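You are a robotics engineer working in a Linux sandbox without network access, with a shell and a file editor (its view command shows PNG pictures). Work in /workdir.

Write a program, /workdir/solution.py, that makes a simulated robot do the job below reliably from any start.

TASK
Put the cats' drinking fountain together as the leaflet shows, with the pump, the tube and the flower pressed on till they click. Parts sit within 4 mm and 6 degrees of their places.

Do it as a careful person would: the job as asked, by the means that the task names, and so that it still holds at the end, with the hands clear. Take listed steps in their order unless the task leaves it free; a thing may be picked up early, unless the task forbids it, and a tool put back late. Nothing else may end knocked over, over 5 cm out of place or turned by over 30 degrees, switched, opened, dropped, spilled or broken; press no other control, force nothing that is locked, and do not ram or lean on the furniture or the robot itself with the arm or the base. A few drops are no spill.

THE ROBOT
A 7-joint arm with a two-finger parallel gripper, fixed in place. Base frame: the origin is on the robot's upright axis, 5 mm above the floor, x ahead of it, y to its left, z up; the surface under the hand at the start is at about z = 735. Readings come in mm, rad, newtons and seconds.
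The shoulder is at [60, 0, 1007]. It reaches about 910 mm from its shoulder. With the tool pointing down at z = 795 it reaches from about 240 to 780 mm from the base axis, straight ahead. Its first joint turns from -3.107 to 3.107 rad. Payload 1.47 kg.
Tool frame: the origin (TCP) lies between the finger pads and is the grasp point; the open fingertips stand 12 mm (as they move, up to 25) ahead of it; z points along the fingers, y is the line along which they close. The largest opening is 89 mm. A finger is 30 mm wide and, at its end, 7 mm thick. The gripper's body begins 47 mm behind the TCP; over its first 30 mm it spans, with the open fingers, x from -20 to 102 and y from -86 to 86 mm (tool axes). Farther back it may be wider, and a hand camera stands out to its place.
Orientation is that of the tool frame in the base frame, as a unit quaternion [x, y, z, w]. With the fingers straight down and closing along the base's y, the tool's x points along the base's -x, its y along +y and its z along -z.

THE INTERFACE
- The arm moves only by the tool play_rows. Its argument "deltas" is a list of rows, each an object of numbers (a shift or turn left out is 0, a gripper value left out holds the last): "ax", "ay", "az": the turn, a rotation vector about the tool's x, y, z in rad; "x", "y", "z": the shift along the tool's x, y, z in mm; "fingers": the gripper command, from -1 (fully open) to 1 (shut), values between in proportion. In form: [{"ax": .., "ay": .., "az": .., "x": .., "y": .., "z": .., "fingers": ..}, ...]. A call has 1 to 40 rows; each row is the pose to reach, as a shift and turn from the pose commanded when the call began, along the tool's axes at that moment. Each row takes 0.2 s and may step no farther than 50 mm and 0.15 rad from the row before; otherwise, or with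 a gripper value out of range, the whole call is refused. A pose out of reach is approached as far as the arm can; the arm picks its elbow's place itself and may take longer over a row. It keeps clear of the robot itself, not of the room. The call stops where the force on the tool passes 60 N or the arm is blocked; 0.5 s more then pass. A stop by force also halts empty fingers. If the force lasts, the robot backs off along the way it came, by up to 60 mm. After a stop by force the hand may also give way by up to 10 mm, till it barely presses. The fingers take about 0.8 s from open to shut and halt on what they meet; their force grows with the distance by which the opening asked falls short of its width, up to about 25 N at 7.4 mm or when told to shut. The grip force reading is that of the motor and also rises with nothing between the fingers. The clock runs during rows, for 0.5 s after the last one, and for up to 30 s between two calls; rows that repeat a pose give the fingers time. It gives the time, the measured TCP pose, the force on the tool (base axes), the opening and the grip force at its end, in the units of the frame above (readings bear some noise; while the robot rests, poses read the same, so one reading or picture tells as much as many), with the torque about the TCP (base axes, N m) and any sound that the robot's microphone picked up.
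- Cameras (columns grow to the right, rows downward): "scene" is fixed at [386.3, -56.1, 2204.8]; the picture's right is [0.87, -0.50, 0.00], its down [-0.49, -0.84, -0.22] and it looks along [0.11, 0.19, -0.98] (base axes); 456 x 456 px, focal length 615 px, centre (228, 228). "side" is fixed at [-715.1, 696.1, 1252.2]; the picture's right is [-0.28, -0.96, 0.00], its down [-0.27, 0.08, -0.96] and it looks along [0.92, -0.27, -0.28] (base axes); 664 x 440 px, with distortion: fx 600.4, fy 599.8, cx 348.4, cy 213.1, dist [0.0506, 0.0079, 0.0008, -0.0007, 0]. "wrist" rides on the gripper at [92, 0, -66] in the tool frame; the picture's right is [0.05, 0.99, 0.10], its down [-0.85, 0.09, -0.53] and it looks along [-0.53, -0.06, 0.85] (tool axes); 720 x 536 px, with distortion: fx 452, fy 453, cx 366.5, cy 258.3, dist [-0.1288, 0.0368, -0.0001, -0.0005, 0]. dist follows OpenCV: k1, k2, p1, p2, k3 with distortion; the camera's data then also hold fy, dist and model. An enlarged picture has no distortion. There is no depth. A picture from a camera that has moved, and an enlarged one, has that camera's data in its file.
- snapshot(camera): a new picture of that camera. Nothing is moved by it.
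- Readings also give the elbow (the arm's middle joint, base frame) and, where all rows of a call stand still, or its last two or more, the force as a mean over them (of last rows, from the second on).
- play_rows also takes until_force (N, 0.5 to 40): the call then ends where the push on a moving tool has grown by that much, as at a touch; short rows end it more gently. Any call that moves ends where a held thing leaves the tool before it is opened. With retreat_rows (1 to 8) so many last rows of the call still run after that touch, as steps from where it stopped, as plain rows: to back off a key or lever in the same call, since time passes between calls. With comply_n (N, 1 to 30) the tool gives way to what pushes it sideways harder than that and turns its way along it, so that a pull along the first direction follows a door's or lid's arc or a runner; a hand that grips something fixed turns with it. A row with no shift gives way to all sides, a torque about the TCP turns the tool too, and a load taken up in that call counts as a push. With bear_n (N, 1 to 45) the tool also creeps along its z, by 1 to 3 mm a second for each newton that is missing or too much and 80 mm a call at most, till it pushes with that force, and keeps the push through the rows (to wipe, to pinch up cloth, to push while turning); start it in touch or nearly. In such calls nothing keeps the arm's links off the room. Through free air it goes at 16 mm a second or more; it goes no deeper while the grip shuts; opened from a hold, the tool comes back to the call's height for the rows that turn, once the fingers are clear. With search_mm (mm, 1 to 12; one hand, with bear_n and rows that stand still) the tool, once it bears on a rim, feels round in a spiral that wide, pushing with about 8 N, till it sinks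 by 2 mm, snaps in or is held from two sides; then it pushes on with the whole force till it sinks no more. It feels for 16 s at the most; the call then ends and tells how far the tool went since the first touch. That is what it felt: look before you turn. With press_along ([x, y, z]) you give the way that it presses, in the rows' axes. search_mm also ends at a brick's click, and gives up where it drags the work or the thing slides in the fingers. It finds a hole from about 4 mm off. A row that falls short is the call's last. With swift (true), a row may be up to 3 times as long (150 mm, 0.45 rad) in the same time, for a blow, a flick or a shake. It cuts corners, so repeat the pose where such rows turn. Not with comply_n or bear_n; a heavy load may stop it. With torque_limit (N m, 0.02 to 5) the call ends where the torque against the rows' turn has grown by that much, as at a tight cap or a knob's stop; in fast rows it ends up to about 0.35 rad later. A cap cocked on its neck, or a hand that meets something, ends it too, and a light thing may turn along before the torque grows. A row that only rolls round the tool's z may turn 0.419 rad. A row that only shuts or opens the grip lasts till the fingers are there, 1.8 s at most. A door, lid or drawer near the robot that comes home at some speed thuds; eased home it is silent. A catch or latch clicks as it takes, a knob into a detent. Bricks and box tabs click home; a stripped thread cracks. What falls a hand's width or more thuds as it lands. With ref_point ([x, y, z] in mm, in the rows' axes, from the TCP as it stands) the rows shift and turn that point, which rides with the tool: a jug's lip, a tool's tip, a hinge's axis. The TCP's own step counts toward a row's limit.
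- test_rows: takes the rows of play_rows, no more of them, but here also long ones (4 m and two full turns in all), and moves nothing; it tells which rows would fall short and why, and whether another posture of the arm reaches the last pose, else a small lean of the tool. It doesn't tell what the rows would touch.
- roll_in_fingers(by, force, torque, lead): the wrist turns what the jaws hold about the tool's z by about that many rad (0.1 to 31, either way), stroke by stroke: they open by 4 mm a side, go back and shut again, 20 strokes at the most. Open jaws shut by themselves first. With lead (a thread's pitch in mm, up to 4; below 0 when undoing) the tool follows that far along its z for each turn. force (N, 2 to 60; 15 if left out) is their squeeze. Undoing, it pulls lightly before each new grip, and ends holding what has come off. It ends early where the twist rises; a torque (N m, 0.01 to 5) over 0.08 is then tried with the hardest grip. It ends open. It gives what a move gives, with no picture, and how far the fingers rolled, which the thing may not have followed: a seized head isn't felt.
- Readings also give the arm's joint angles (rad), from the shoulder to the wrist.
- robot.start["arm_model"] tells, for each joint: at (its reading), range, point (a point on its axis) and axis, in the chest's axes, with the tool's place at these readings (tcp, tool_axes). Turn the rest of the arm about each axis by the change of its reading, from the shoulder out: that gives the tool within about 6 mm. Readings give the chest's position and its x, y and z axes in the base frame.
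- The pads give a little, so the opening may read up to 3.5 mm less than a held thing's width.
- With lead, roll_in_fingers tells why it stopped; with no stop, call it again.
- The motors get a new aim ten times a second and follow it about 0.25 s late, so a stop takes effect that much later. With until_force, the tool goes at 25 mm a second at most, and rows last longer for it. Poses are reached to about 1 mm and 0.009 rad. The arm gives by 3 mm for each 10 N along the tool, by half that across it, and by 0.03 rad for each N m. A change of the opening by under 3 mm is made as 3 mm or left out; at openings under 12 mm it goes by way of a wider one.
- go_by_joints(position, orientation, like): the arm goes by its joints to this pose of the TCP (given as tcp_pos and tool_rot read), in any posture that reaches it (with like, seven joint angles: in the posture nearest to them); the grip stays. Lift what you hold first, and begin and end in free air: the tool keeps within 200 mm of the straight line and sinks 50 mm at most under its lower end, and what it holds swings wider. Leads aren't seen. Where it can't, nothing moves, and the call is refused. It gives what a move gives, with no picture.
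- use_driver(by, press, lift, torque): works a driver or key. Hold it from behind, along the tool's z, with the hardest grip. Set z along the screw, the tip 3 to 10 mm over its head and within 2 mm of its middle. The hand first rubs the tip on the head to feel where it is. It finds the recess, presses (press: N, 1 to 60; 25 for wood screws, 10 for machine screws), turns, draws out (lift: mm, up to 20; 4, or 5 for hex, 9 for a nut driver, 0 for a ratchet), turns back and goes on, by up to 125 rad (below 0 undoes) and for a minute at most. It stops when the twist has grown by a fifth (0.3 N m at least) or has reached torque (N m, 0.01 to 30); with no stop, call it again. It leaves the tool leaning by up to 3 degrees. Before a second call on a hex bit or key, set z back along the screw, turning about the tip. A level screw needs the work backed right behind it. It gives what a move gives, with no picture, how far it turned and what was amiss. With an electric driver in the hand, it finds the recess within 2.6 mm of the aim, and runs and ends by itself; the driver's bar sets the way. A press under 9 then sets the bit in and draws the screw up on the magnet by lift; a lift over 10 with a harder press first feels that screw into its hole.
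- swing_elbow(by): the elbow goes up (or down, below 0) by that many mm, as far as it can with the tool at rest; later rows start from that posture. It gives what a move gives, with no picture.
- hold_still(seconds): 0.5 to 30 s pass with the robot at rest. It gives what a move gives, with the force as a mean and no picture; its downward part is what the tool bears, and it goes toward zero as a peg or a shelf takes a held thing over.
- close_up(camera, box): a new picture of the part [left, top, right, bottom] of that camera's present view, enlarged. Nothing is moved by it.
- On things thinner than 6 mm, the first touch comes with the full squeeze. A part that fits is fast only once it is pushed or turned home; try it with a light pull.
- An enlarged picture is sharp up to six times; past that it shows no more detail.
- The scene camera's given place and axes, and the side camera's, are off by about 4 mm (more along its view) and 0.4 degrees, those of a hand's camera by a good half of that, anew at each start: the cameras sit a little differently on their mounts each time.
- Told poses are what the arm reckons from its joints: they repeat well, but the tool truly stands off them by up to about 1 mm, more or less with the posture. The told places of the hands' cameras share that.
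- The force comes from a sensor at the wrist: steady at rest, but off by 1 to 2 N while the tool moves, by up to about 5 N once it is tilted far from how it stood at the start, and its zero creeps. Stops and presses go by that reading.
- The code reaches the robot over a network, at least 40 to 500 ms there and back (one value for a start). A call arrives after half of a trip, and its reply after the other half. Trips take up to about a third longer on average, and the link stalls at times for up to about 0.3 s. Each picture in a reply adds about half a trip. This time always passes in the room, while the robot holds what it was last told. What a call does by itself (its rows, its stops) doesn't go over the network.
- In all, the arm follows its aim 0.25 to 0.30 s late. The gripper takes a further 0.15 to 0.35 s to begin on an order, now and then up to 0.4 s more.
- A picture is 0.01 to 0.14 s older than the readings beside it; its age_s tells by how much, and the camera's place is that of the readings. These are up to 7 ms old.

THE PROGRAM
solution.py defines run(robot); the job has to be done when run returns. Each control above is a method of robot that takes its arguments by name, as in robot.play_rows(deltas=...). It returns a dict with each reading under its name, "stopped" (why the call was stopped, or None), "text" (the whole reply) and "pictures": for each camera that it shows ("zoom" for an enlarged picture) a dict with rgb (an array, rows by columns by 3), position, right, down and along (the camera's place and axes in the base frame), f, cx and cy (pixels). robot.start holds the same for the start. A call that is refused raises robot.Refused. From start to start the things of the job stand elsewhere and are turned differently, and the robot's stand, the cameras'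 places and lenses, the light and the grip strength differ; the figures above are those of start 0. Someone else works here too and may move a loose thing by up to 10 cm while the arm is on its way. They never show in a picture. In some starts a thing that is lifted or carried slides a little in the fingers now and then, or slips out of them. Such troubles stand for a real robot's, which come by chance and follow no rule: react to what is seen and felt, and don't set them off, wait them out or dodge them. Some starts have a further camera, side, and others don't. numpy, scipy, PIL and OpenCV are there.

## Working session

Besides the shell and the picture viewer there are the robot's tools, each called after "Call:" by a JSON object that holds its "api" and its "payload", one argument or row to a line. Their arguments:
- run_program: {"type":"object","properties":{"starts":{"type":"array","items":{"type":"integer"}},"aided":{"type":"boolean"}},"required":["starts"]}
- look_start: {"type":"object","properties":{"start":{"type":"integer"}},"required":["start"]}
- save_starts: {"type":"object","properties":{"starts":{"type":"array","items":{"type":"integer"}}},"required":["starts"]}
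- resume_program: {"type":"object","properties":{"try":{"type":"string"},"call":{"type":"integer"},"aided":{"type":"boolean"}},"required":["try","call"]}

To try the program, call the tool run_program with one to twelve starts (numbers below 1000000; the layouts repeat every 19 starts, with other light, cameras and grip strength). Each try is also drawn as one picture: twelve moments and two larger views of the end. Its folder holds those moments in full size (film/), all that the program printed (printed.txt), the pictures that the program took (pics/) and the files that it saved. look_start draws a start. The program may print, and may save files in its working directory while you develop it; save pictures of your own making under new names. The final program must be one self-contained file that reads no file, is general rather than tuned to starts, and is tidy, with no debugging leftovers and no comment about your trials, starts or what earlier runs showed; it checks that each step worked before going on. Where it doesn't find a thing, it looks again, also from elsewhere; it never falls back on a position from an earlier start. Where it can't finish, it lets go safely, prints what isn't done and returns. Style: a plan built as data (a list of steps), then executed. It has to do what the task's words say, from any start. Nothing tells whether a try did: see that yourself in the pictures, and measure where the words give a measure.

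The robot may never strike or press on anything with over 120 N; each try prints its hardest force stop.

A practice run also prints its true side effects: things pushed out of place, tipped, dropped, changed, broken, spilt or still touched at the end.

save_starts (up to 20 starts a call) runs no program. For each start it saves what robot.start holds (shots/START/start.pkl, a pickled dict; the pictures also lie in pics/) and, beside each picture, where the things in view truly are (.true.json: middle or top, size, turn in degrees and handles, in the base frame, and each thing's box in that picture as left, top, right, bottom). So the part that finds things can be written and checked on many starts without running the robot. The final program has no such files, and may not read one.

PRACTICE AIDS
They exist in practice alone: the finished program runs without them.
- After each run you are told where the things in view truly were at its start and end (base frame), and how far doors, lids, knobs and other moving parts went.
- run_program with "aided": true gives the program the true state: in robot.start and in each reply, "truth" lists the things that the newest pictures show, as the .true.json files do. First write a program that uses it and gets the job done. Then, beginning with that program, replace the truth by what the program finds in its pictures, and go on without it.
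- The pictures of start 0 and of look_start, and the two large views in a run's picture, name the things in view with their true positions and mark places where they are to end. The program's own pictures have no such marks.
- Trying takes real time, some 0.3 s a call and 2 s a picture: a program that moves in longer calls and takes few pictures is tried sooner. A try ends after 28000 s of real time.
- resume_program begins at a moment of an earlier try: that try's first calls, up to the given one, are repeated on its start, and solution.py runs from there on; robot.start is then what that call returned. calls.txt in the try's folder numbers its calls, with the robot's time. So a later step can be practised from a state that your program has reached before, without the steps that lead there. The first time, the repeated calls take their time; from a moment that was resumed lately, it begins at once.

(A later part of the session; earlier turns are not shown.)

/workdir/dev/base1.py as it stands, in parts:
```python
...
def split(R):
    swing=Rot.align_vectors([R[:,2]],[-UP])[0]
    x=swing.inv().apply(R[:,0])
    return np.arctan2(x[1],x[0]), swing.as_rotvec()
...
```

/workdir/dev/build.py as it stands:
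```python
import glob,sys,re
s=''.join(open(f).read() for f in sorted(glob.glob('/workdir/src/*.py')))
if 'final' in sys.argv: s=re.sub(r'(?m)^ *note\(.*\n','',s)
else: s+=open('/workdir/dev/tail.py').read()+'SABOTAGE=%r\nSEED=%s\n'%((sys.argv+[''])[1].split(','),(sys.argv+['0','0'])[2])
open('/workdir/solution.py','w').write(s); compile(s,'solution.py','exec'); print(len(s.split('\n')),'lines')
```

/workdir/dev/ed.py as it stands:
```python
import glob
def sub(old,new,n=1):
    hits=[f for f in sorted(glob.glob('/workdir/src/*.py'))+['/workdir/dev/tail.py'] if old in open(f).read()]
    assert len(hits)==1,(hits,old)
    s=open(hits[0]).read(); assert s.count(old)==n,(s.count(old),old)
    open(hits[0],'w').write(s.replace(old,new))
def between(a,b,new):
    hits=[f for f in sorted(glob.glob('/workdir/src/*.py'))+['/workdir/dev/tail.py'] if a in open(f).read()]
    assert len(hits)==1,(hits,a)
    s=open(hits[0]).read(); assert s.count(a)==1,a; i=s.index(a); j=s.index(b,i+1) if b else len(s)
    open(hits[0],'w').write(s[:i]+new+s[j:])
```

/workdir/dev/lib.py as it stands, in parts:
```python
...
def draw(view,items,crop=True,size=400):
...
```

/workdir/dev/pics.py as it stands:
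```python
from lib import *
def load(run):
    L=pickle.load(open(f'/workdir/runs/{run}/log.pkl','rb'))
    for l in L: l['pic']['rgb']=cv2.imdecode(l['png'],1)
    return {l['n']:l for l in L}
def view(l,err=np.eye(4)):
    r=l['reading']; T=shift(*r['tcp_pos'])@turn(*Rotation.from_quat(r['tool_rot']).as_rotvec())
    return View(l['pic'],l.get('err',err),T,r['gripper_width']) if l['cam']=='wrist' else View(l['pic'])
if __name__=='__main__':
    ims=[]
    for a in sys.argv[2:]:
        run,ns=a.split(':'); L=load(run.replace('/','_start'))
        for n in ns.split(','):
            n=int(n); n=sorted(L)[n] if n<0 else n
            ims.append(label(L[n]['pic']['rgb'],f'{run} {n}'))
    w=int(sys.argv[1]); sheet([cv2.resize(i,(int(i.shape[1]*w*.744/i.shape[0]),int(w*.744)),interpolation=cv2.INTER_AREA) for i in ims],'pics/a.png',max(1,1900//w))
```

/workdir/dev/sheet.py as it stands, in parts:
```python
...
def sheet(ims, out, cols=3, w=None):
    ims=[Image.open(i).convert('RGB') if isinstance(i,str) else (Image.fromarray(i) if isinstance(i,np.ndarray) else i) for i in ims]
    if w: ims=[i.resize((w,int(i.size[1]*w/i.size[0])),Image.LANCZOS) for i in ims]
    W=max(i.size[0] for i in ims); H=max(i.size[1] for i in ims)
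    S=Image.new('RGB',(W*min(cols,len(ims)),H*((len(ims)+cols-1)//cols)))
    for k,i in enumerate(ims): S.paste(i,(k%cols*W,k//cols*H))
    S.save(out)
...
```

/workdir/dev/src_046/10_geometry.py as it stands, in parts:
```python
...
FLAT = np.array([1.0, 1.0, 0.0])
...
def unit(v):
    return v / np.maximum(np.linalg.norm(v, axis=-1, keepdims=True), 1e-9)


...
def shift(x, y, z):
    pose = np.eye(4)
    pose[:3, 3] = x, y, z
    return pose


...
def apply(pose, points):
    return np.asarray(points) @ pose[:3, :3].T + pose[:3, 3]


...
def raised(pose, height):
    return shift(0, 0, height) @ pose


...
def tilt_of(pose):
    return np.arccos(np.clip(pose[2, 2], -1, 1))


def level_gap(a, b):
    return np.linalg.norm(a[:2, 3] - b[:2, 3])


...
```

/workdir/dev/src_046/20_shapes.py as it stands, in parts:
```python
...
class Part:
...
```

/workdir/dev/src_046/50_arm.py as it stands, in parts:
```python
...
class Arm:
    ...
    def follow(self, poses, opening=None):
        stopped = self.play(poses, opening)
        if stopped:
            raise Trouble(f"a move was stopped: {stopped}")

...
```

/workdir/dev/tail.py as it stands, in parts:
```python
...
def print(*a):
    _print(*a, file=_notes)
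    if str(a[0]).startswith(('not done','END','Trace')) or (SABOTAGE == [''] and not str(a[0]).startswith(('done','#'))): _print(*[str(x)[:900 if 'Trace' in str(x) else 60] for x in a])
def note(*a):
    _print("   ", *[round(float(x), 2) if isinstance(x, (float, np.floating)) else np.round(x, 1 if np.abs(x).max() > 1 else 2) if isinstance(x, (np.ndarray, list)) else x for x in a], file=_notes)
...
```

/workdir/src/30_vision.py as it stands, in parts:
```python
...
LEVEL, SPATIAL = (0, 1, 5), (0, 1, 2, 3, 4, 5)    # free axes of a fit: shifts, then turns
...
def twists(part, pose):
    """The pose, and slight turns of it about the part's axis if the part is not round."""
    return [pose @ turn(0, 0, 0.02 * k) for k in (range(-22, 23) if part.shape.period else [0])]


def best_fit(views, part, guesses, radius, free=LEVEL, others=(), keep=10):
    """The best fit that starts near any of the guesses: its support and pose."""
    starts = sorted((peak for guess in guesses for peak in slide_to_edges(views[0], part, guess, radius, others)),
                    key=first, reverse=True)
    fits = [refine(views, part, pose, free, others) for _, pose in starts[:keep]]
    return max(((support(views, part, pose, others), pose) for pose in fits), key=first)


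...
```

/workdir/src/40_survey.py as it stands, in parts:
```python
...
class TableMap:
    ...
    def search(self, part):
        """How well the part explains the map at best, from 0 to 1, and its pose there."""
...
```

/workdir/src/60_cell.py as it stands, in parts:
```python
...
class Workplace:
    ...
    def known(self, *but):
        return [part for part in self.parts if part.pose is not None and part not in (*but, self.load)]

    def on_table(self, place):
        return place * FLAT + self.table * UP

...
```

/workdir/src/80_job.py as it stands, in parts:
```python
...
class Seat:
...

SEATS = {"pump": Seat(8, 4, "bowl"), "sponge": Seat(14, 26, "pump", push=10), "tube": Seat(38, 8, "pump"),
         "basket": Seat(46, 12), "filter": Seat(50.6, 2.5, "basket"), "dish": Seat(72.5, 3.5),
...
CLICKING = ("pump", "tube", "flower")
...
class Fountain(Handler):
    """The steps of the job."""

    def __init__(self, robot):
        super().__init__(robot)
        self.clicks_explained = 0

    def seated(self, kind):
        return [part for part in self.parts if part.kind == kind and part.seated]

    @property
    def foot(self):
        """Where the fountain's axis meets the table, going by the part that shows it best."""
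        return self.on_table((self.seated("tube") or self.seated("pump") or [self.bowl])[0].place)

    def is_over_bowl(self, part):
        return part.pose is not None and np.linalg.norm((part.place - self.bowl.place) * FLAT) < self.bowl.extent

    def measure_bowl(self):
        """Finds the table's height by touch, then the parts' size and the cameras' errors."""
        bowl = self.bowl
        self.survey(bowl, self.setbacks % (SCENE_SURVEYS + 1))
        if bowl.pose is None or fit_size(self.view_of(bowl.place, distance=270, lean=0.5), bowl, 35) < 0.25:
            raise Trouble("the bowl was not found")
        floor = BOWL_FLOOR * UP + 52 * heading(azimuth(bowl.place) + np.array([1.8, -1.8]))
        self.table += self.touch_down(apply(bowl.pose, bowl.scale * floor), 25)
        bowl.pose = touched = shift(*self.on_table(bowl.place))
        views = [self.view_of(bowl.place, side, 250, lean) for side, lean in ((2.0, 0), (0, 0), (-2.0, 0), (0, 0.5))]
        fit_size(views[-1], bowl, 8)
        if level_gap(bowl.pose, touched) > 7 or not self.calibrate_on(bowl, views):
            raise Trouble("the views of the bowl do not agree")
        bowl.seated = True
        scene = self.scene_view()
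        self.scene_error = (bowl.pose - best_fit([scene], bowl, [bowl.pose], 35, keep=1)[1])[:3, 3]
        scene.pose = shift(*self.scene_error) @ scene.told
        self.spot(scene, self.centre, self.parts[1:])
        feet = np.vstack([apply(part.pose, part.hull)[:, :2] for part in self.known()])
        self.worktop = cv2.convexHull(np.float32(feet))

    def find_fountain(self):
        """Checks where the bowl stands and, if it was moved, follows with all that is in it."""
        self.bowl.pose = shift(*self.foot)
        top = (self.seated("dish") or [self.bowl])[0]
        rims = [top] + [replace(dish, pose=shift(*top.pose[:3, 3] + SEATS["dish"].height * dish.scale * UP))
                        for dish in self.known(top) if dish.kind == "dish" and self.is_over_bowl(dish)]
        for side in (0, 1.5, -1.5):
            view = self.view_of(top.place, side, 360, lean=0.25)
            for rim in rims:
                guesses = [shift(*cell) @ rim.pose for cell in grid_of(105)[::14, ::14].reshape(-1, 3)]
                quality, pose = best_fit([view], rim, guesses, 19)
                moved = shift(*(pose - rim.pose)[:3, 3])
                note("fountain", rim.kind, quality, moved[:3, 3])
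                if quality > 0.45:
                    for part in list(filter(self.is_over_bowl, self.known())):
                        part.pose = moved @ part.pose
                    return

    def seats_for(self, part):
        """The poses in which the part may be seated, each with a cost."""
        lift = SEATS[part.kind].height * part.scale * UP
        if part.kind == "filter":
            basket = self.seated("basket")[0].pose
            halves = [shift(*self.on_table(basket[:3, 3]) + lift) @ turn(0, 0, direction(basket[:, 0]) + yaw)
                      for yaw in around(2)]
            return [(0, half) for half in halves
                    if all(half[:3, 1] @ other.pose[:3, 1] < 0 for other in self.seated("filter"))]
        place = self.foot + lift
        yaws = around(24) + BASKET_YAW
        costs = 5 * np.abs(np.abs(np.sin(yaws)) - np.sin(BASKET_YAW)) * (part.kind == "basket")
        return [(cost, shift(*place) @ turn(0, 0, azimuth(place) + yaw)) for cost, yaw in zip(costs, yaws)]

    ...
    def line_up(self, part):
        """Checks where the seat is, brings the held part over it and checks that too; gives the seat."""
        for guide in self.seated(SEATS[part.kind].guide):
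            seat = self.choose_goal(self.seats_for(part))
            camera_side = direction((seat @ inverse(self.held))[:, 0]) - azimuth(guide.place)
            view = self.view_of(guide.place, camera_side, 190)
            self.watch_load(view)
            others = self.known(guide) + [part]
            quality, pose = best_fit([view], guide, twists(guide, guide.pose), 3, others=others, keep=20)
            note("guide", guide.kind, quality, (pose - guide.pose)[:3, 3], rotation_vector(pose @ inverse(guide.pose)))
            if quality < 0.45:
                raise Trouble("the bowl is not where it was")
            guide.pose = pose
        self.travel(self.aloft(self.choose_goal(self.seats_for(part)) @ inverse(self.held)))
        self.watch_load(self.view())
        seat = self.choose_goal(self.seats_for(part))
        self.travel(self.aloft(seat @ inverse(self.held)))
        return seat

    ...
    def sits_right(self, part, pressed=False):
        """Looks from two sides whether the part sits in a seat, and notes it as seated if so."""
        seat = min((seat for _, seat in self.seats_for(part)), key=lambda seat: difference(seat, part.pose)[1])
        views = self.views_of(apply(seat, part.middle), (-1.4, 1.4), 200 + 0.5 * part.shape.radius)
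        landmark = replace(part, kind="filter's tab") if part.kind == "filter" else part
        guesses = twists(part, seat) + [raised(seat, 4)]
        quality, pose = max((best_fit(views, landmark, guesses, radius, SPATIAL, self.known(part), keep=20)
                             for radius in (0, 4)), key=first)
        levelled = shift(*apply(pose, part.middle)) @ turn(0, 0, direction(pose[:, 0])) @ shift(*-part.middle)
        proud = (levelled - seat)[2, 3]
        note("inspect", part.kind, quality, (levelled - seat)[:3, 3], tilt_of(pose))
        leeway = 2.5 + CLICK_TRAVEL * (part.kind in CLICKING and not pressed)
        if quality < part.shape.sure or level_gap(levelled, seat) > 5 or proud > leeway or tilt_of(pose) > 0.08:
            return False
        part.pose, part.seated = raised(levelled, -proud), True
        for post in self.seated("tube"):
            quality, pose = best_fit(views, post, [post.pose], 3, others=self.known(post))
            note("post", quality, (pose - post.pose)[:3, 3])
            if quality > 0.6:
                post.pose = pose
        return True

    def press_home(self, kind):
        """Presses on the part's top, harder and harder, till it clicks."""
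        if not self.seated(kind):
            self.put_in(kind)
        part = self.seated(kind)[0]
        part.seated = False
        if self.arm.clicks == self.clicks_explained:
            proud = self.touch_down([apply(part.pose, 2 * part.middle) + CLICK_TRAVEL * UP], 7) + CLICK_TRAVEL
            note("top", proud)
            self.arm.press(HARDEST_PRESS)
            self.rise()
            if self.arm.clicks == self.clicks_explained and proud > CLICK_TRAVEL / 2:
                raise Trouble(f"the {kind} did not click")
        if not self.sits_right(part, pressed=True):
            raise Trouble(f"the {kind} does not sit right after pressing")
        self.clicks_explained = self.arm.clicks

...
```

View /workdir/pics/a.png

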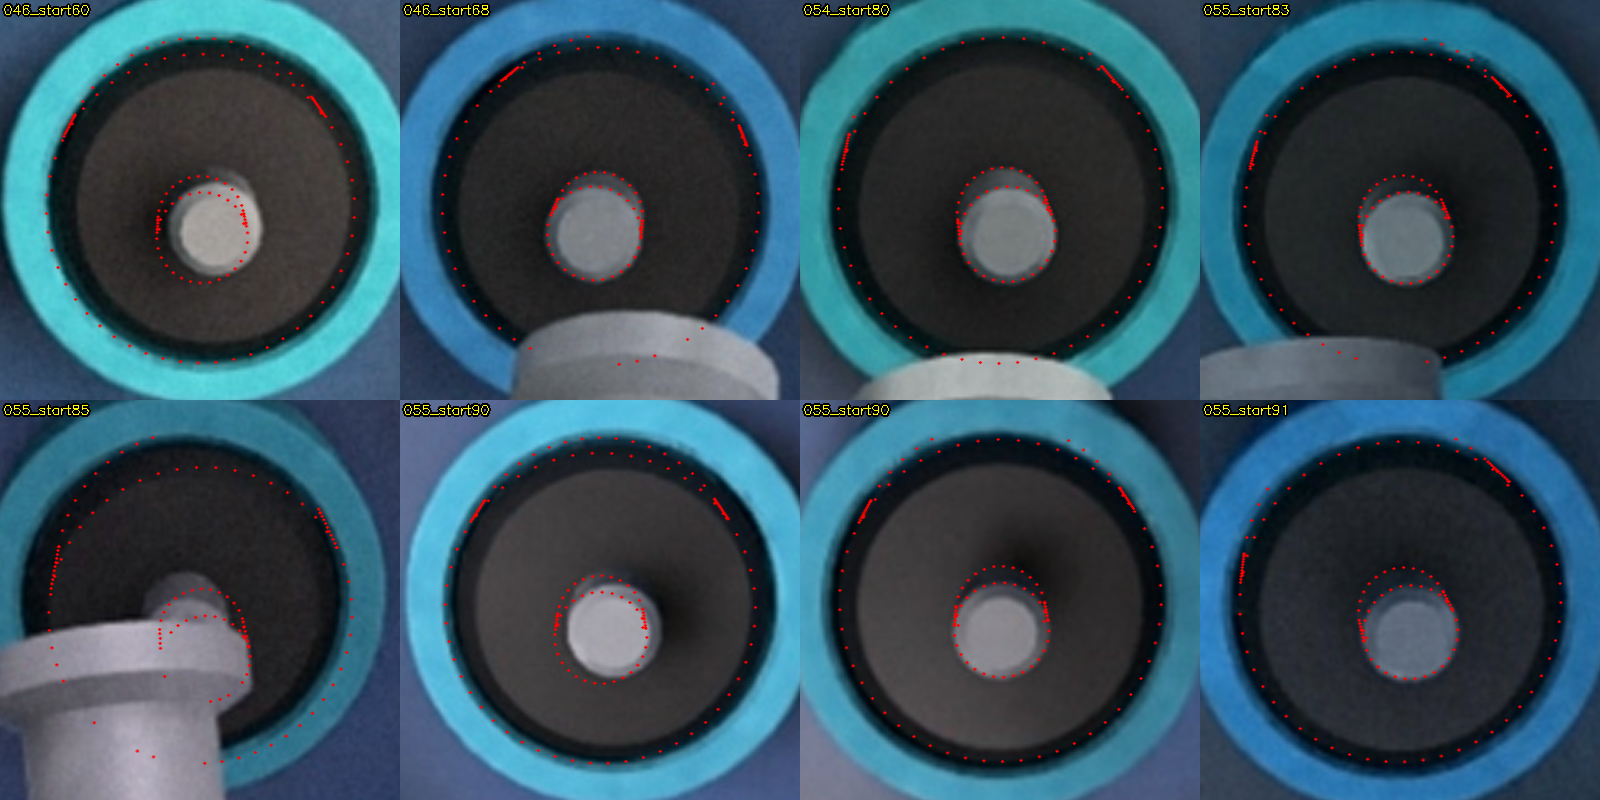

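```bash
cd /workdir/dev && python3 - <<'E'
from ed import *
between('''    @property
    def foot(self):''','    def is_over_bowl','')
sub('''    def measure_bowl(self):''','''    def follow(self, before, now):
        """Notes that the bowl, with all that is in it, has shifted as from one pose to the other."""
        moved = shift(*(now - before)[:3, 3] * FLAT)
        for part in list(filter(self.is_over_bowl, self.known())):
            part.pose = moved @ part.pose

    def measure_bowl(self):''')
sub('''        self.bowl.pose = shift(*self.foot)
''','')
sub('place = self.foot + lift','place = self.on_table(self.bowl.place) + lift')
between('''                moved = shift(*(pose - rim.pose)[:3, 3])''','    def seats_for','''                note("fountain", rim.kind, quality, (pose - rim.pose)[:3, 3])
                if quality > 0.45:
                    self.follow(rim.pose, pose)
                    return

''')
sub('''            guide.pose = pose
''','''            self.follow(guide.pose, pose)
            guide.pose = pose
''')
sub('''guesses, radius, SPATIAL, self.known(part), keep=20)
                             for radius in (0, 4)), key=first)''','''guesses, 4, free, self.known(part), keep=20)
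                             for free in (SPATIAL, LEVEL)), key=first)''')
between('''        part.pose, part.seated = raised(levelled, -proud), True''','    def press_home','''        part.pose = fitted = raised(levelled, -proud)
        if part.kind in CLICKING:
            self.follow(seat, fitted)
        elif self.seated("tube"):
            post = self.seated("tube")[0]
            quality, pose = best_fit(views, post, [post.pose], 3, others=self.known(post))
            note("post", quality, (pose - post.pose)[:3, 3])
            if quality > 0.6:
                self.follow(post.pose, pose)
        part.pose, part.seated = fitted, True
        return True

''')
sub('''"tube": Seat(38, 8, "pump"),''','''"tube": Seat(38, 8, "bowl"),''')
E
cd ..; cat > dev/t26.py <<'E'
from pics import *
import re,multiprocessing as mp,os
def one(run):
    try: L=load(run); txt=open(f'runs/{run}/notes.txt').read().split('\n')
    except Exception: return [],[]
    out=[]; G=[]
    for i,l in enumerate(txt):
        if 'guide pump' in l and 'gripped tube' in ''.join(txt[i-6:i]):
            n=int(re.search(r'#(\d+)',txt[i-2]).group(1)); parts=[Part(**p) for p in L[n]['parts']]; v=view(L[n]); p=parts[7]; parts[8].pose=v.tool@L[n]['held']
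            q,pose=best_fit([v],p,[p.pose],3,others=[o for o in parts if o is not p and o.pose is not None]); qb,pb=best_fit([v],parts[0],[shift(*p.pose[:2,3],L[n]['table'])],3,others=[o for o in parts[1:] if o.pose is not None])
            G.append((q,qb,level_gap(pose,p.pose),level_gap(pb,p.pose),level_gap(pb,pose)))
        if 'inspect' not in l: continue
        k=l.split()[1]
        pair=[int(re.search(r'#(\d+)',l).group(1)) for l in txt[i-2:i]]
        parts=[Part(**p) for p in L[pair[0]]['parts']]; b=[p for p in parts if p.kind==k and not p.seated][0]
        f=Fountain.__new__(Fountain); f.parts=parts; f.bowl=parts[0]; f.table=L[pair[0]]['table']; f.load=None; f.views_of=lambda *a:[view(L[n]) for n in pair]
        log=[]; Fountain.sits_right.__globals__['note']=lambda *a:log.append(a)
        ok=f.sits_right(b); was=txt[i+1].split()[0] in('done:','post')
        if ok!=was or (ok and log[0][2]<0.72): out.append('%s %s was %s now %s %.2f %s'%(run,l.strip(),was,ok,log[0][2],log[0][3]))
    return out,G
if __name__=='__main__':
    with mp.Pool(2) as P: R=P.map(one,[d[5:] for d in sorted(glob.glob('runs/05[45]_*')+glob.glob('runs/04[0-9]_*'))],1)
    print('\n'.join(sum((r[0] for r in R),[]))); G=np.array(sum((r[1] for r in R),[])); print(len(G)); print(np.percentile(G,[0,10,50,90,100],axis=0)); print(np.percentile(G[G[:,0]>0.65],[0,10,50,90,100],axis=0))
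E
time OMP_NUM_THREADS=1 python3 dev/t26.py
```

```text
multiprocessing.pool.RemoteTraceback: 
"""
Traceback (most recent call last):
  File "/workdir/dev/t26.py", line 15, in one
    parts=[Part(**p) for p in L[pair[0]]['parts']]; b=[p for p in parts if p.kind==k and not p.seated][0]
                              ~^^^^^^^^^
KeyError: 235
"""

The above exception was the direct cause of the following exception:

Traceback (most recent call last):
  File "/workdir/dev/t26.py", line 22, in <module>
    with mp.Pool(2) as P: R=P.map(one,[d[5:] for d in sorted(glob.glob('runs/05[45]_*')+glob.glob('runs/04[0-9]_*'))],1)
                            ~~~~~^^^^^^^^^^^^^^^^^^^^^^^^^^^^^^^^^^^^^^^^^^^^^^^^^^^^^^^^^^^^^^^^^^^^^^^^^^^^^^^^^^^^^^^
KeyError: 235

real	5m23.988s
user	10m35.017s
sys	0m2.429s
```

```bash
cd /workdir; python3 - <<'E'
s=open('dev/t26.py').read()
s=s.replace("        parts=[Part(**p) for p in L[pair[0]]['parts']]; b=","        if pair[0] not in L: continue\n        parts=[Part(**p) for p in L[pair[0]]['parts']]; b=")
s=s.replace("        log=[];","        f.bowl.pose=shift(*f.on_table((f.seated('tube') or f.seated('pump') or [f.bowl])[0].place))\n        log=[];")
s=s.replace("''.join(txt[i-6:i]):","''.join(txt[i-6:i]) and int(re.search(r'#(\\d+)',txt[i-2]).group(1)) in L:")
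open('dev/t26.py','w').write(s)
E
time OMP_NUM_THREADS=1 python3 dev/t26.py 2>&1 | tail -50
```

```text
054_start71 inspect basket 0.58 [2.3 1.6 3.5] 0.01 was False now True 0.76 [ 0.68 -0.14  0.  ]
054_start71 inspect basket 0.57 [1.6 0.6 1. ] 0.02 was False now True 0.74 [0.92 0.26 0.  ]
054_start71 inspect basket 0.68 [-0.41  0.71  0.4 ] 0.01 was True now False 0.54 [1.05 0.04 4.  ]
055_start84 inspect basket 0.63 [ 0.9 -0.4  4.5] 0.04 was False now True 0.85 [-0.15 -0.49  0.31]
35
[[0.44 0.64 0.09 0.1  0.06]
 [0.51 0.7  0.2  0.2  0.08]
 [0.63 0.87 0.49 0.4  0.22]
 [0.76 0.94 1.68 1.01 1.82]
 [0.78 0.95 3.62 2.09 3.44]]
[[0.67 0.64 0.13 0.19 0.06]
 [0.68 0.68 0.21 0.22 0.08]
 [0.72 0.89 0.27 0.31 0.18]
 [0.77 0.94 0.57 0.57 0.26]
 [0.78 0.95 1.67 2.09 1.02]]
real	5m39.715s
user	11m5.073s
sys	0m2.277s
```

```bash
cd /workdir/dev && python3 - <<'E'
from ed import *
sub('''guesses, 4, free, self.known(part), keep=20)
                             for free in (SPATIAL, LEVEL)), key=first)''','''guesses, radius, free, self.known(part), keep=20)
                             for radius, free in product((4, 0), (SPATIAL, LEVEL))), key=first)''')
E
cd ..; sed -i "s/+glob.glob('runs\/04\[0-9\]_\*'))\],1)/)],1)/" dev/t26.py; time OMP_NUM_THREADS=1 python3 dev/t26.py 2>&1 | head -8
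```

```text
054_start71 inspect basket 0.58 [2.3 1.6 3.5] 0.01 was False now True 0.76 [ 0.58 -0.12  0.  ]
054_start71 inspect basket 0.53 [1.7 0.2 0.5] 0.01 was False now True 0.75 [0.54 0.26 0.23]
054_start71 inspect basket 0.57 [1.6 0.6 1. ] 0.02 was False now True 0.75 [0.67 0.21 0.55]
054_start71 inspect basket 0.68 [-0.41  0.71  0.4 ] 0.01 was True now True 0.69 [-0.4   0.71  0.48]
055_start84 inspect basket 0.63 [ 0.9 -0.4  4.5] 0.04 was False now True 0.85 [-0.15 -0.49  0.31]
25
[[0.44 0.64 0.09 0.1  0.06]
 [0.51 0.69 0.2  0.2  0.09]
real	8m35.507s
user	16m43.040s
sys	0m1.970s
```

```bash
cd /workdir; python3 dev/build.py; cp -r src dev/src_056; df -h . | tail -1
```

```text
1829 lines
/dev/vda        252G   11G   71G  13% /
```

Call:
{"api": "run_program", "payload": {
  "starts": [94,95,96,97,98,99,100,101,102,103,104,105]
}}

```text
start 94: the program ran to its end; ended at 716 s after 355 calls; force stops 0; side effects: none; picture: runs/056_start94/film.png
truly, at the start (base frame, mm): fountain bowl middle [693.0, 38.0, 778.0], turned -178.0 degrees; sponge sleeve middle [470.0, 11.0, 753.0], turned 15.0 degrees; filter basket middle [878.0, -153.0, 755.0], turned -31.0 degrees; charcoal filter middle [344.0, 289.0, 754.0], turned -14.0 degrees; charcoal filter middle [695.0, -232.0, 754.0], turned -37.0 degrees; drinking dish middle [528.0, 349.0, 757.0], turned 13.0 degrees; fountain pump middle [501.0, 157.0, 763.0], turned 49.0 degrees; riser tube middle [365.0, 98.0, 752.0], turned 157.0 degrees; flower spout middle [565.0, -109.0, 755.0], turned -95.0 degrees
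truly, at the end (base frame, mm): fountain bowl middle [693.0, 38.0, 778.0], turned -178.0 degrees; sponge sleeve middle [694.0, 38.0, 766.0], turned 20.0 degrees; filter basket middle [694.0, 37.0, 798.0], turned 39.0 degrees; charcoal filter middle [718.0, 6.0, 801.0], turned -141.0 degrees; charcoal filter middle [669.0, 68.0, 801.0], turned 39.0 degrees; drinking dish middle [694.0, 38.0, 824.0], turned 7.0 degrees; fountain pump middle [693.0, 38.0, 770.0], turned 43.0 degrees; riser tube middle [693.0, 38.0, 817.0], turned -110.0 degrees; flower spout middle [693.0, 38.0, 858.0], turned -97.0 degrees
END seated 9 heard snap snap snap peak 35 N cpu 105

start 95: the program ran to its end; ended at 670 s after 331 calls; force stops 0; side effects: none; picture: runs/056_start95/film.png
truly, at the start (base frame, mm): fountain bowl middle [624.0, 315.0, 774.0], turned -70.0 degrees; sponge sleeve middle [376.0, 278.0, 747.0], turned -102.0 degrees; filter basket middle [859.0, 157.0, 749.0], turned 51.0 degrees; charcoal filter middle [278.0, 358.0, 748.0], turned 140.0 degrees; charcoal filter middle [715.0, 26.0, 748.0], turned 122.0 degrees; drinking dish middle [333.0, 564.0, 751.0], turned 24.0 degrees; fountain pump middle [503.0, 499.0, 757.0], turned -42.0 degrees; riser tube middle [554.0, 92.0, 746.0], turned -113.0 degrees; flower spout middle [392.0, 422.0, 748.0], turned 73.0 degrees
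truly, at the end (base frame, mm): fountain bowl middle [624.0, 315.0, 774.0], turned -70.0 degrees; sponge sleeve middle [625.0, 315.0, 761.0], turned -110.0 degrees; filter basket middle [624.0, 314.0, 795.0], turned -8.0 degrees; charcoal filter middle [631.0, 356.0, 798.0], turned -8.0 degrees; charcoal filter middle [618.0, 272.0, 798.0], turned 172.0 degrees; drinking dish middle [623.0, 315.0, 824.0], turned 8.0 degrees; fountain pump middle [624.0, 315.0, 765.0], turned -34.0 degrees; riser tube middle [624.0, 315.0, 816.0], turned 125.0 degrees; flower spout middle [624.0, 315.0, 861.0], turned 64.0 degrees
trouble: the part slipped out of the fingers
END seated 9 heard snap snap snap peak 36 N cpu 95

start 96: the program ran to its end; ended at 688 s after 330 calls; force stops 0; side effects: none; picture: runs/056_start96/film.png
truly, at the start (base frame, mm): fountain bowl middle [546.0, 295.0, 788.0], turned -58.0 degrees; sponge sleeve middle [461.0, 134.0, 759.0], turned 166.0 degrees; filter basket middle [796.0, 78.0, 761.0], turned -45.0 degrees; charcoal filter middle [285.0, 343.0, 760.0], turned 136.0 degrees; charcoal filter middle [659.0, -50.0, 760.0], turned -43.0 degrees; drinking dish middle [366.0, 626.0, 763.0], turned 28.0 degrees; fountain pump middle [564.0, 111.0, 770.0], turned -76.0 degrees; riser tube middle [360.0, 252.0, 758.0], turned 40.0 degrees; flower spout middle [291.0, 496.0, 761.0], turned 46.0 degrees
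truly, at the end (base frame, mm): fountain bowl middle [633.0, 262.0, 788.0], turned -58.0 degrees; sponge sleeve middle [633.0, 263.0, 774.0], turned 166.0 degrees; filter basket middle [633.0, 262.0, 810.0], turned 60.0 degrees; charcoal filter middle [594.0, 284.0, 813.0], turned 60.0 degrees; charcoal filter middle [673.0, 240.0, 813.0], turned -120.0 degrees; drinking dish middle [633.0, 262.0, 840.0], turned 13.0 degrees; fountain pump middle [633.0, 262.0, 778.0], turned -90.0 degrees; riser tube middle [633.0, 262.0, 832.0], turned -75.0 degrees; flower spout middle [633.0, 262.0, 879.0], turned 46.0 degrees
trouble: the bowl is not where it was
END seated 9 heard snap snap snap peak 18 N cpu 96

start 97: the program ran to its end; ended at 702 s after 338 calls; force stops 0; side effects: none; picture: runs/056_start97/film.png
truly, at the start (base frame, mm): fountain bowl middle [222.0, 624.0, 781.0], turned -5.0 degrees; sponge sleeve middle [426.0, 436.0, 754.0], turned -91.0 degrees; filter basket middle [541.0, 591.0, 756.0], turned 3.0 degrees; charcoal filter middle [-84.0, 463.0, 755.0], turned -30.0 degrees; charcoal filter middle [588.0, 415.0, 755.0], turned -145.0 degrees; drinking dish middle [-119.0, 709.0, 758.0], turned -8.0 degrees; fountain pump middle [87.0, 408.0, 764.0], turned 116.0 degrees; riser tube middle [273.0, 397.0, 753.0], turned 25.0 degrees; flower spout middle [43.0, 598.0, 756.0], turned -22.0 degrees
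truly, at the end (base frame, mm): fountain bowl middle [221.0, 624.0, 781.0], turned -5.0 degrees; sponge sleeve middle [221.0, 625.0, 768.0], turned -84.0 degrees; filter basket middle [221.0, 625.0, 801.0], turned 111.0 degrees; charcoal filter middle [260.0, 641.0, 804.0], turned -68.0 degrees; charcoal filter middle [182.0, 611.0, 804.0], turned 112.0 degrees; drinking dish middle [221.0, 625.0, 828.0], turned -17.0 degrees; fountain pump middle [221.0, 624.0, 772.0], turned 107.0 degrees; riser tube middle [221.0, 624.0, 821.0], turned 171.0 degrees; flower spout middle [221.0, 624.0, 864.0], turned -54.0 degrees
END seated 9 heard snap snap snap peak 26 N cpu 92

start 98: the program ran to its end; ended at 659 s after 321 calls; force stops 0; side effects: none; picture: runs/056_start98/film.png
truly, at the start (base frame, mm): fountain bowl middle [602.0, 188.0, 768.0], turned -37.0 degrees; sponge sleeve middle [530.0, 50.0, 743.0], turned 16.0 degrees; filter basket middle [443.0, 523.0, 745.0], turned -19.0 degrees; charcoal filter middle [283.0, 394.0, 744.0], turned -51.0 degrees; charcoal filter middle [704.0, -127.0, 744.0], turned -52.0 degrees; drinking dish middle [816.0, 11.0, 747.0], turned 28.0 degrees; fountain pump middle [628.0, -20.0, 753.0], turned 179.0 degrees; riser tube middle [487.0, 311.0, 742.0], turned -62.0 degrees; flower spout middle [625.0, 415.0, 745.0], turned 168.0 degrees
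truly, at the end (base frame, mm): fountain bowl middle [603.0, 189.0, 768.0], turned -37.0 degrees; sponge sleeve middle [603.0, 189.0, 756.0], turned 16.0 degrees; filter basket middle [603.0, 188.0, 788.0], turned 55.0 degrees; charcoal filter middle [635.0, 165.0, 791.0], turned -125.0 degrees; charcoal filter middle [571.0, 212.0, 791.0], turned 55.0 degrees; drinking dish middle [602.0, 189.0, 814.0], turned 22.0 degrees; fountain pump middle [603.0, 189.0, 760.0], turned -172.0 degrees; riser tube middle [603.0, 189.0, 807.0], turned -78.0 degrees; flower spout middle [603.0, 189.0, 849.0], turned 160.0 degrees
END seated 9 heard snap snap snap peak 28 N cpu 107

start 99: the program ran to its end; ended at 820 s after 348 calls; force stops 0; side effects: none; picture: runs/056_start99/film.png
truly, at the start (base frame, mm): fountain bowl middle [418.0, 530.0, 774.0], turned -32.0 degrees; sponge sleeve middle [209.0, 459.0, 746.0], turned -99.0 degrees; filter basket middle [676.0, 534.0, 748.0], turned -74.0 degrees; charcoal filter middle [56.0, 405.0, 747.0], turned 174.0 degrees; charcoal filter middle [649.0, 342.0, 747.0], turned -6.0 degrees; drinking dish middle [56.0, 607.0, 750.0], turned 86.0 degrees; fountain pump middle [373.0, 350.0, 756.0], turned -103.0 degrees; riser tube middle [240.0, 610.0, 745.0], turned 165.0 degrees; flower spout middle [528.0, 352.0, 748.0], turned 136.0 degrees
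truly, at the end (base frame, mm): fountain bowl middle [419.0, 530.0, 774.0], turned -32.0 degrees; sponge sleeve middle [419.0, 530.0, 760.0], turned -95.0 degrees; filter basket middle [419.0, 530.0, 795.0], turned -164.0 degrees; charcoal filter middle [432.0, 489.0, 799.0], turned -164.0 degrees; charcoal filter middle [407.0, 571.0, 799.0], turned 16.0 degrees; drinking dish middle [419.0, 529.0, 824.0], turned 87.0 degrees; fountain pump middle [419.0, 530.0, 765.0], turned -102.0 degrees; riser tube middle [419.0, 530.0, 817.0], turned -44.0 degrees; flower spout middle [419.0, 530.0, 862.0], turned 135.0 degrees
trouble: the filter no longer lies where it did
END seated 9 heard snap snap snap peak 33 N cpu 101

start 100: the program ran to its end; ended at 691 s after 350 calls; force stops 0; side effects: none; picture: runs/056_start100/film.png
truly, at the start (base frame, mm): fountain bowl middle [621.0, 348.0, 770.0], turned -45.0 degrees; sponge sleeve middle [466.0, 292.0, 744.0], turned 177.0 degrees; filter basket middle [460.0, 611.0, 746.0], turned 57.0 degrees; charcoal filter middle [251.0, 539.0, 745.0], turned 103.0 degrees; charcoal filter middle [677.0, 100.0, 745.0], turned -24.0 degrees; drinking dish middle [875.0, 233.0, 748.0], turned 39.0 degrees; fountain pump middle [392.0, 390.0, 753.0], turned 170.0 degrees; riser tube middle [429.0, 467.0, 742.0], turned -54.0 degrees; flower spout middle [548.0, 146.0, 745.0], turned -27.0 degrees
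truly, at the end (base frame, mm): fountain bowl middle [621.0, 348.0, 770.0], turned -45.0 degrees; sponge sleeve middle [622.0, 348.0, 757.0], turned 92.0 degrees; filter basket middle [622.0, 349.0, 790.0], turned 67.0 degrees; charcoal filter middle [584.0, 365.0, 793.0], turned 68.0 degrees; charcoal filter middle [661.0, 334.0, 793.0], turned -112.0 degrees; drinking dish middle [622.0, 348.0, 818.0], turned -14.0 degrees; fountain pump middle [621.0, 348.0, 761.0], turned 163.0 degrees; riser tube middle [621.0, 348.0, 811.0], turned 142.0 degrees; flower spout middle [621.0, 348.0, 854.0], turned -23.0 degrees
END seated 9 heard snap snap snap peak 35 N cpu 97

start 101: the program ran to its end; ended at 693 s after 333 calls; force stops 0; side effects: none; picture: runs/056_start101/film.png
truly, at the start (base frame, mm): fountain bowl middle [564.0, 184.0, 790.0], turned -63.0 degrees; sponge sleeve middle [489.0, 25.0, 761.0], turned 154.0 degrees; filter basket middle [412.0, 548.0, 763.0], turned 109.0 degrees; charcoal filter middle [185.0, 379.0, 762.0], turned -67.0 degrees; charcoal filter middle [611.0, -150.0, 762.0], turned -43.0 degrees; drinking dish middle [767.0, 15.0, 765.0], turned 29.0 degrees; fountain pump middle [346.0, 280.0, 771.0], turned 65.0 degrees; riser tube middle [297.0, 187.0, 759.0], turned -147.0 degrees; flower spout middle [346.0, 127.0, 762.0], turned 69.0 degrees
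truly, at the end (base frame, mm): fountain bowl middle [564.0, 183.0, 790.0], turned -64.0 degrees; sponge sleeve middle [565.0, 184.0, 776.0], turned -151.0 degrees; filter basket middle [565.0, 183.0, 813.0], turned 56.0 degrees; charcoal filter middle [528.0, 208.0, 816.0], turned 56.0 degrees; charcoal filter middle [604.0, 156.0, 816.0], turned -124.0 degrees; drinking dish middle [565.0, 184.0, 843.0], turned 39.0 degrees; fountain pump middle [564.0, 183.0, 780.0], turned 61.0 degrees; riser tube middle [564.0, 183.0, 835.0], turned -94.0 degrees; flower spout middle [564.0, 183.0, 883.0], turned 176.0 degrees
END seated 9 heard snap snap snap peak 25 N cpu 105

start 102: the program ran to its end; ended at 674 s after 356 calls; force stops 0; side effects: none; picture: runs/056_start102/film.png
truly, at the start (base frame, mm): fountain bowl middle [640.0, 316.0, 790.0], turned -41.0 degrees; sponge sleeve middle [543.0, 177.0, 761.0], turned 61.0 degrees; filter basket middle [421.0, 610.0, 763.0], turned -177.0 degrees; charcoal filter middle [317.0, 404.0, 762.0], turned 147.0 degrees; charcoal filter middle [751.0, -25.0, 762.0], turned -31.0 degrees; drinking dish middle [858.0, 98.0, 765.0], turned 52.0 degrees; fountain pump middle [445.0, 251.0, 771.0], turned 144.0 degrees; riser tube middle [492.0, 423.0, 759.0], turned -65.0 degrees; flower spout middle [598.0, 105.0, 762.0], turned 0.0 degrees
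truly, at the end (base frame, mm): fountain bowl middle [641.0, 317.0, 790.0], turned -41.0 degrees; sponge sleeve middle [642.0, 317.0, 776.0], turned 146.0 degrees; filter basket middle [642.0, 317.0, 812.0], turned -116.0 degrees; charcoal filter middle [601.0, 337.0, 815.0], turned 64.0 degrees; charcoal filter middle [683.0, 297.0, 815.0], turned -116.0 degrees; drinking dish middle [641.0, 317.0, 842.0], turned 32.0 degrees; fountain pump middle [641.0, 317.0, 780.0], turned 149.0 degrees; riser tube middle [641.0, 317.0, 834.0], turned 134.0 degrees; flower spout middle [641.0, 317.0, 881.0], turned 4.0 degrees
END seated 9 heard snap snap snap peak 38 N cpu 107

start 103: the program ran to its end; ended at 718 s after 385 calls; force stops 0; side effects: none; picture: runs/056_start103/film.png
truly, at the start (base frame, mm): fountain bowl middle [685.0, 301.0, 784.0], turned -32.0 degrees; sponge sleeve middle [527.0, 490.0, 758.0], turned -23.0 degrees; filter basket middle [427.0, 570.0, 760.0], turned 32.0 degrees; charcoal filter middle [405.0, 327.0, 759.0], turned -55.0 degrees; charcoal filter middle [759.0, -50.0, 759.0], turned -57.0 degrees; drinking dish middle [931.0, 52.0, 762.0], turned -50.0 degrees; fountain pump middle [631.0, 499.0, 768.0], turned 26.0 degrees; riser tube middle [663.0, 90.0, 757.0], turned -15.0 degrees; flower spout middle [538.0, 187.0, 760.0], turned 78.0 degrees
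truly, at the end (base frame, mm): fountain bowl middle [692.0, 304.0, 784.0], turned -32.0 degrees; sponge sleeve middle [692.0, 304.0, 771.0], turned -21.0 degrees; filter basket middle [692.0, 305.0, 803.0], turned 62.0 degrees; charcoal filter middle [658.0, 325.0, 806.0], turned 61.0 degrees; charcoal filter middle [727.0, 287.0, 806.0], turned -118.0 degrees; drinking dish middle [693.0, 304.0, 829.0], turned -48.0 degrees; fountain pump middle [692.0, 304.0, 775.0], turned 13.0 degrees; riser tube middle [692.0, 304.0, 822.0], turned 126.0 degrees; flower spout middle [692.0, 304.0, 864.0], turned 135.0 degrees
trouble: the filter does not sit right
END seated 9 heard snap snap snap peak 32 N cpu 111

start 104: the program ran to its end; ended at 860 s after 372 calls; force stops 0; side effects: none; picture: runs/056_start104/film.png
truly, at the start (base frame, mm): fountain bowl middle [642.0, 214.0, 782.0], turned 52.0 degrees; sponge sleeve middle [570.0, -16.0, 755.0], turned 109.0 degrees; filter basket middle [478.0, 534.0, 757.0], turned -134.0 degrees; charcoal filter middle [372.0, 277.0, 756.0], turned -9.0 degrees; charcoal filter middle [758.0, -164.0, 756.0], turned 177.0 degrees; drinking dish middle [855.0, 30.0, 759.0], turned 73.0 degrees; fountain pump middle [513.0, 48.0, 765.0], turned 116.0 degrees; riser tube middle [572.0, 436.0, 754.0], turned 88.0 degrees; flower spout middle [399.0, 137.0, 757.0], turned 94.0 degrees
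truly, at the end (base frame, mm): fountain bowl middle [640.0, 215.0, 782.0], turned 52.0 degrees; sponge sleeve middle [640.0, 215.0, 769.0], turned 98.0 degrees; filter basket middle [639.0, 215.0, 802.0], turned -124.0 degrees; charcoal filter middle [674.0, 192.0, 805.0], turned -123.0 degrees; charcoal filter middle [605.0, 238.0, 805.0], turned 56.0 degrees; drinking dish middle [641.0, 215.0, 829.0], turned 55.0 degrees; fountain pump middle [640.0, 215.0, 773.0], turned 111.0 degrees; riser tube middle [640.0, 215.0, 822.0], turned -68.0 degrees; flower spout middle [640.0, 215.0, 865.0], turned 101.0 degrees
trouble: the filter no longer lies where it did
END seated 9 heard snap snap snap peak 22 N cpu 115

start 105: the program ran to its end; ended at 728 s after 319 calls; force stops 0; side effects: none; picture: runs/056_start105/film.png
truly, at the start (base frame, mm): fountain bowl middle [544.0, 265.0, 774.0], turned -35.0 degrees; sponge sleeve middle [517.0, 70.0, 745.0], turned 15.0 degrees; filter basket middle [257.0, 631.0, 747.0], turned -29.0 degrees; charcoal filter middle [176.0, 395.0, 746.0], turned -9.0 degrees; charcoal filter middle [760.0, -26.0, 746.0], turned -55.0 degrees; drinking dish middle [867.0, 206.0, 749.0], turned 160.0 degrees; fountain pump middle [440.0, 162.0, 755.0], turned -160.0 degrees; riser tube middle [347.0, 363.0, 743.0], turned 36.0 degrees; flower spout middle [288.0, 212.0, 746.0], turned -19.0 degrees
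truly, at the end (base frame, mm): fountain bowl middle [546.0, 266.0, 774.0], turned -35.0 degrees; sponge sleeve middle [546.0, 267.0, 760.0], turned 43.0 degrees; filter basket middle [547.0, 266.0, 796.0], turned -116.0 degrees; charcoal filter middle [588.0, 246.0, 800.0], turned -116.0 degrees; charcoal filter middle [506.0, 287.0, 800.0], turned 64.0 degrees; drinking dish middle [546.0, 266.0, 827.0], turned 120.0 degrees; fountain pump middle [546.0, 266.0, 764.0], turned -51.0 degrees; riser tube middle [546.0, 266.0, 819.0], turned -56.0 degrees; flower spout middle [546.0, 266.0, 866.0], turned 80.0 degrees
END seated 9 heard snap snap snap peak 23 N cpu 88
```

```bash
cd /workdir; grep -n -B16 -A18 "filter does not sit" runs/056_start103/notes.txt | grep -v "pic wrist" | cut -c1-110 | tr -s ' '; echo; grep -n -B6 -A10 "not where it was" runs/056_start96/notes.txt | grep -v "pic wrist" | cut -c1-110 | tr -s ' '; grep -c "lowered" runs/056_*/notes.txt | cut -d: -f2 | tr '\n' ' '; diff -rq src dev/src_056
```

```text
167- confirm filter 0.96 [-0.49 -0.47 0. ]
169- confirm filter 0.88 [0.33 0.25 0. ]
170- gripped filter 25.9 26.09 20.5 481.3 [759. -48.7 787. ]
172- in hand 0.81 0.76 [ 0.14 -0.32 0.24] [ 0. -0. 0.]
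174- in hand 0.84 0.49 [-0.43 -0.11 -0.58] [ 0. -0.01 -0. ]
175- guide basket 0.93 [-0.29 0.12 0. ] [ 0. 0. -0.]
177- in hand 0.89 0.77 [0.23 0.16 0.25] [0. 0. 0.]
178- lowered filter [0. 0. 0.] [ 0.25 0.42 -0.15] [-0.3 -1. 0. ] 2
181- inspect filter 0.92 [0.2 1. 4. ] 0.0
182:trouble: the filter does not sit right
184- fountain bowl 0.9 [ 0.05 -0.54 0. ]
187- inspect filter 0.88 [0.2 0.7 2.5] 0.06
188- post 0.75 [ 0.72 -0.16 0. ]
189-done: lay the second filter in the basket
191- locate dish 0.94 [930.7 54.3 747. ] 0.0
192- rearrange dish 48 False False
193- rearrange dish 48 True False
194- rearrange dish 3264 True False
195- slide dish [-90. 0. 0.]
197- locate dish 0.95 [845.7 54.8 747. ] 0.0
198- grip dish 2.18 [-7.3 0. 41.5] lean 0.4 0.4
200- confirm dish 0.89 [-0.32 0.07 0. ]

35- gripped pump 46.2 46.39 27.7 90.5 [564.6 111.2 784.1]
37- in hand 0.96 0.3 [-1. 0.5 -0.5] [ 0. -0.01 0. ]
39- in hand 0.93 0.91 [ 0.08 -0.03 -0.17] [-0. -0. -0.]
40- guide bowl 0.24 [3.6 4.3 0. ] [0. 0. 0.]
41:trouble: the bowl is not where it was
43- fountain bowl 0.95 [ 86.7 -32.1 0. ]
45- in hand 0.95 0.59 [-0.4 -0.4 1. ] [0. 0. 0.]
47- locate pump 0.87 [473.5 382.6 746.1] 0.0
48- grip pump 0.89 [-0. 0. 38.3] lean 0.0 0.0
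50- confirm pump 0.89 [0.07 0.09 0. ]
8 8 8 10 8 8 8 8 8 12 8 8 
```

```bash
cd /workdir; cat > dev/t28.py <<'E'
from pics import *
import re
run='056_start103'; L=load(run); txt=open(f'runs/{run}/notes.txt').read().split('\n'); ims=[]
for i in [k for k,l in enumerate(txt) if 'inspect filter' in l][1:]:
    pair=[int(re.search(r'#(\d+)',l).group(1)) for l in txt[i-2:i]]
    parts=[Part(**p) for p in L[pair[0]]['parts']]; b=[p for p in parts if p.kind=='filter' and not p.seated][0]; others=[p for p in parts if p is not b and p.pose is not None]
    f=Fountain.__new__(Fountain); f.parts=parts; f.bowl=parts[0]; f.table=L[pair[0]]['table']
    seat=f.seats_for(b)[0][1]; V=[view(L[n]) for n in pair]; lm=replace(b,kind="filter's tab"); G=twists(b,seat)+[raised(seat,4)]
    print([unit(v.eye-b.place) for v in V])
    for rad,free in product((4,0),(SPATIAL,LEVEL)):
        q,p=best_fit(V,lm,G,rad,free,others,keep=20); print(rad,len(free),round(q,2),apply(p,b.middle)-apply(seat,b.middle),round(tilt_of(p),3))
    ims+=[draw(v,[(lm,seat,others),(b,seat,others)],size=480) for v in V]
sheet(ims,'pics/a.png',4)
E
python3 dev/t28.py; grep -h "inspect filter" runs/05[456]_*/notes.txt | tr -d '[]' | awk '{print $6}' | sort -n | tr '\n' ' '; grep "lowered" runs/056_start103/notes.txt runs/056_start97/notes.txt | cut -c1-130 | tr -s ' '
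```

```text
[array([ 0.16, -0.03,  0.99]), array([-0.04,  0.16,  0.99])]
4 6 0.92 [-0.43  0.15  2.02] 0.06
4 3 0.94 [0.08 0.86 4.  ] 0.0
0 6 0.91 [-0.35  0.27  2.  ] 0.046
0 3 0.92 [0.08 0.86 4.  ] 0.0
[array([ 0.16, -0.01,  0.99]), array([-0.03,  0.16,  0.99])]
4 6 0.87 [0.35 0.45 2.26] 0.066
4 3 0.85 [0.5  1.33 4.  ] 0.0
0 6 0.87 [0.22 0.52 2.35] 0.061
0 3 0.86 [0.5  1.32 4.  ] 0.0
-1.6 -1.4 -1.2 -1.2 -1.1 -1.1 -1.1 -1.1 -1. -0.93 -0.92 -0.9 -0.9 -0.89 -0.85 -0.85 -0.84 -0.84 -0.82 -0.81 -0.8 -0.8 -0.77 -0.74 -0.7 -0.7 -0.7 -0.66 -0.65 -0.64 -0.62 -0.62 -0.6 -0.6 -0.59 -0.55 -0.52 -0.5 -0.5 -0.5 -0.44 -0.43 -0.41 -0.4 -0.4 -0.4 -0.38 -0.37 -0.3 -0.3 -0.3 -0.3 -0.26 -0.21 -0.2 -0.2 -0.2 -0.2 -0.1 -0.1 -0.1 -0.09 -0.04 -0.01 0. 0.09 0.11 0.19 0.19 0.21 0.5 2.5 4. runs/056_start103/notes.txt: lowered pump [0. 0. 0.] [0.2 0. 2. ] [ 0.3 -0.4 0.3] 0
runs/056_start103/notes.txt: lowered sponge [0. 0. 0.] [-0.97 0.27 -0.93] [-0.7 -1.3 3.5] 1
runs/056_start103/notes.txt: lowered tube [0. 0. 0.] [0.3 0.5 2.6] [-1.4 -2.9 -1.2] 1
runs/056_start103/notes.txt: lowered basket [0. 0. 0.] [ 0.67 -0.01 0.41] [0.1 0. 0.1] 2
runs/056_start103/notes.txt: lowered filter [0. 0. 0.] [ 0.6 -0.4 -2.4] [-0.1 -0.6 1.9] 2
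runs/056_start103/notes.txt: lowered filter [0. 0. 0.] [ 0.25 0.42 -0.15] [-0.3 -1. 0. ] 2
runs/056_start103/notes.txt: lowered dish [0. 0. 0.] [ 0.84 0.45 -0.17] [-1.1 -1.9 2.6] 2
runs/056_start103/notes.txt: lowered flower [0. 0. 0.] [ 0.2 -0.2 9. ] [-0.2 -0.9 -0.5] 2
runs/056_start103/notes.txt: lowered flower [1.3 0. 0. ] [ 1. -0. 9.2] [ 0.3 -1. -0.5] 2
runs/056_start103/notes.txt: lowered flower [0.7 1.1 0. ] [0.8 0.6 2. ] [ 0.4 -1.4 0.5] 2
runs/056_start97/notes.txt: lowered pump [0. 0. 0.] [ 0.1 -0.2 1.3] [0. 0.3 0.2] 0
runs/056_start97/notes.txt: lowered sponge [0. 0. 0.] [ 0.5 -0.1 -1.3] [-0.5 -2.8 5.1] 1
runs/056_start97/notes.txt: lowered tube [0. 0. 0.] [ 0. 0.5 12.7] [-1.5 -0.5 1. ] 1
runs/056_start97/notes.txt: lowered tube [1.3 0. 0. ] [ 1.2 0. 12.6] [-1.4 -0.6 0.8] 1
runs/056_start97/notes.txt: lowered tube [0.7 1.1 0. ] [ 0.1 1.2 12.7] [-1.5 -0.9 1. ] 1
runs/056_start97/notes.txt: lowered tube [-0.6 1.1 0. ] [-0.9 0.8 10.8] [-1.5 -0.7 0.2] 1
runs/056_start97/notes.txt: lowered tube [-1.3 0. 0. ] [-1.3 0.1 0.6] [-1.4 -0.6 1.5] 1
runs/056_start97/notes.txt: lowered basket [0. 0. 0.] [ 0.31 0.26 -0.6 ] [ 0.5 -0.2 0.2] 2
runs/056_start97/notes.txt: lowered filter [0. 0. 0.] [ 0.3 0.6 -1.1] [ 0.4 -0.4 4.3] 2
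runs/056_start97/notes.txt: lowered filter [0. 0. 0.] [ 0.18 0.84 -0.95] [ 0.8 -1. 4.7] 2
runs/056_start97/notes.txt: lowered dish [0. 0. 0.] [ 0.75 0.33 -0.94] [ 0.5 -1.3 0.3] 2
runs/056_start97/notes.txt: lowered flower [0. 0. 0.] [0.1 0.5 3.6] [0.3 0.2 1.9] 2
```

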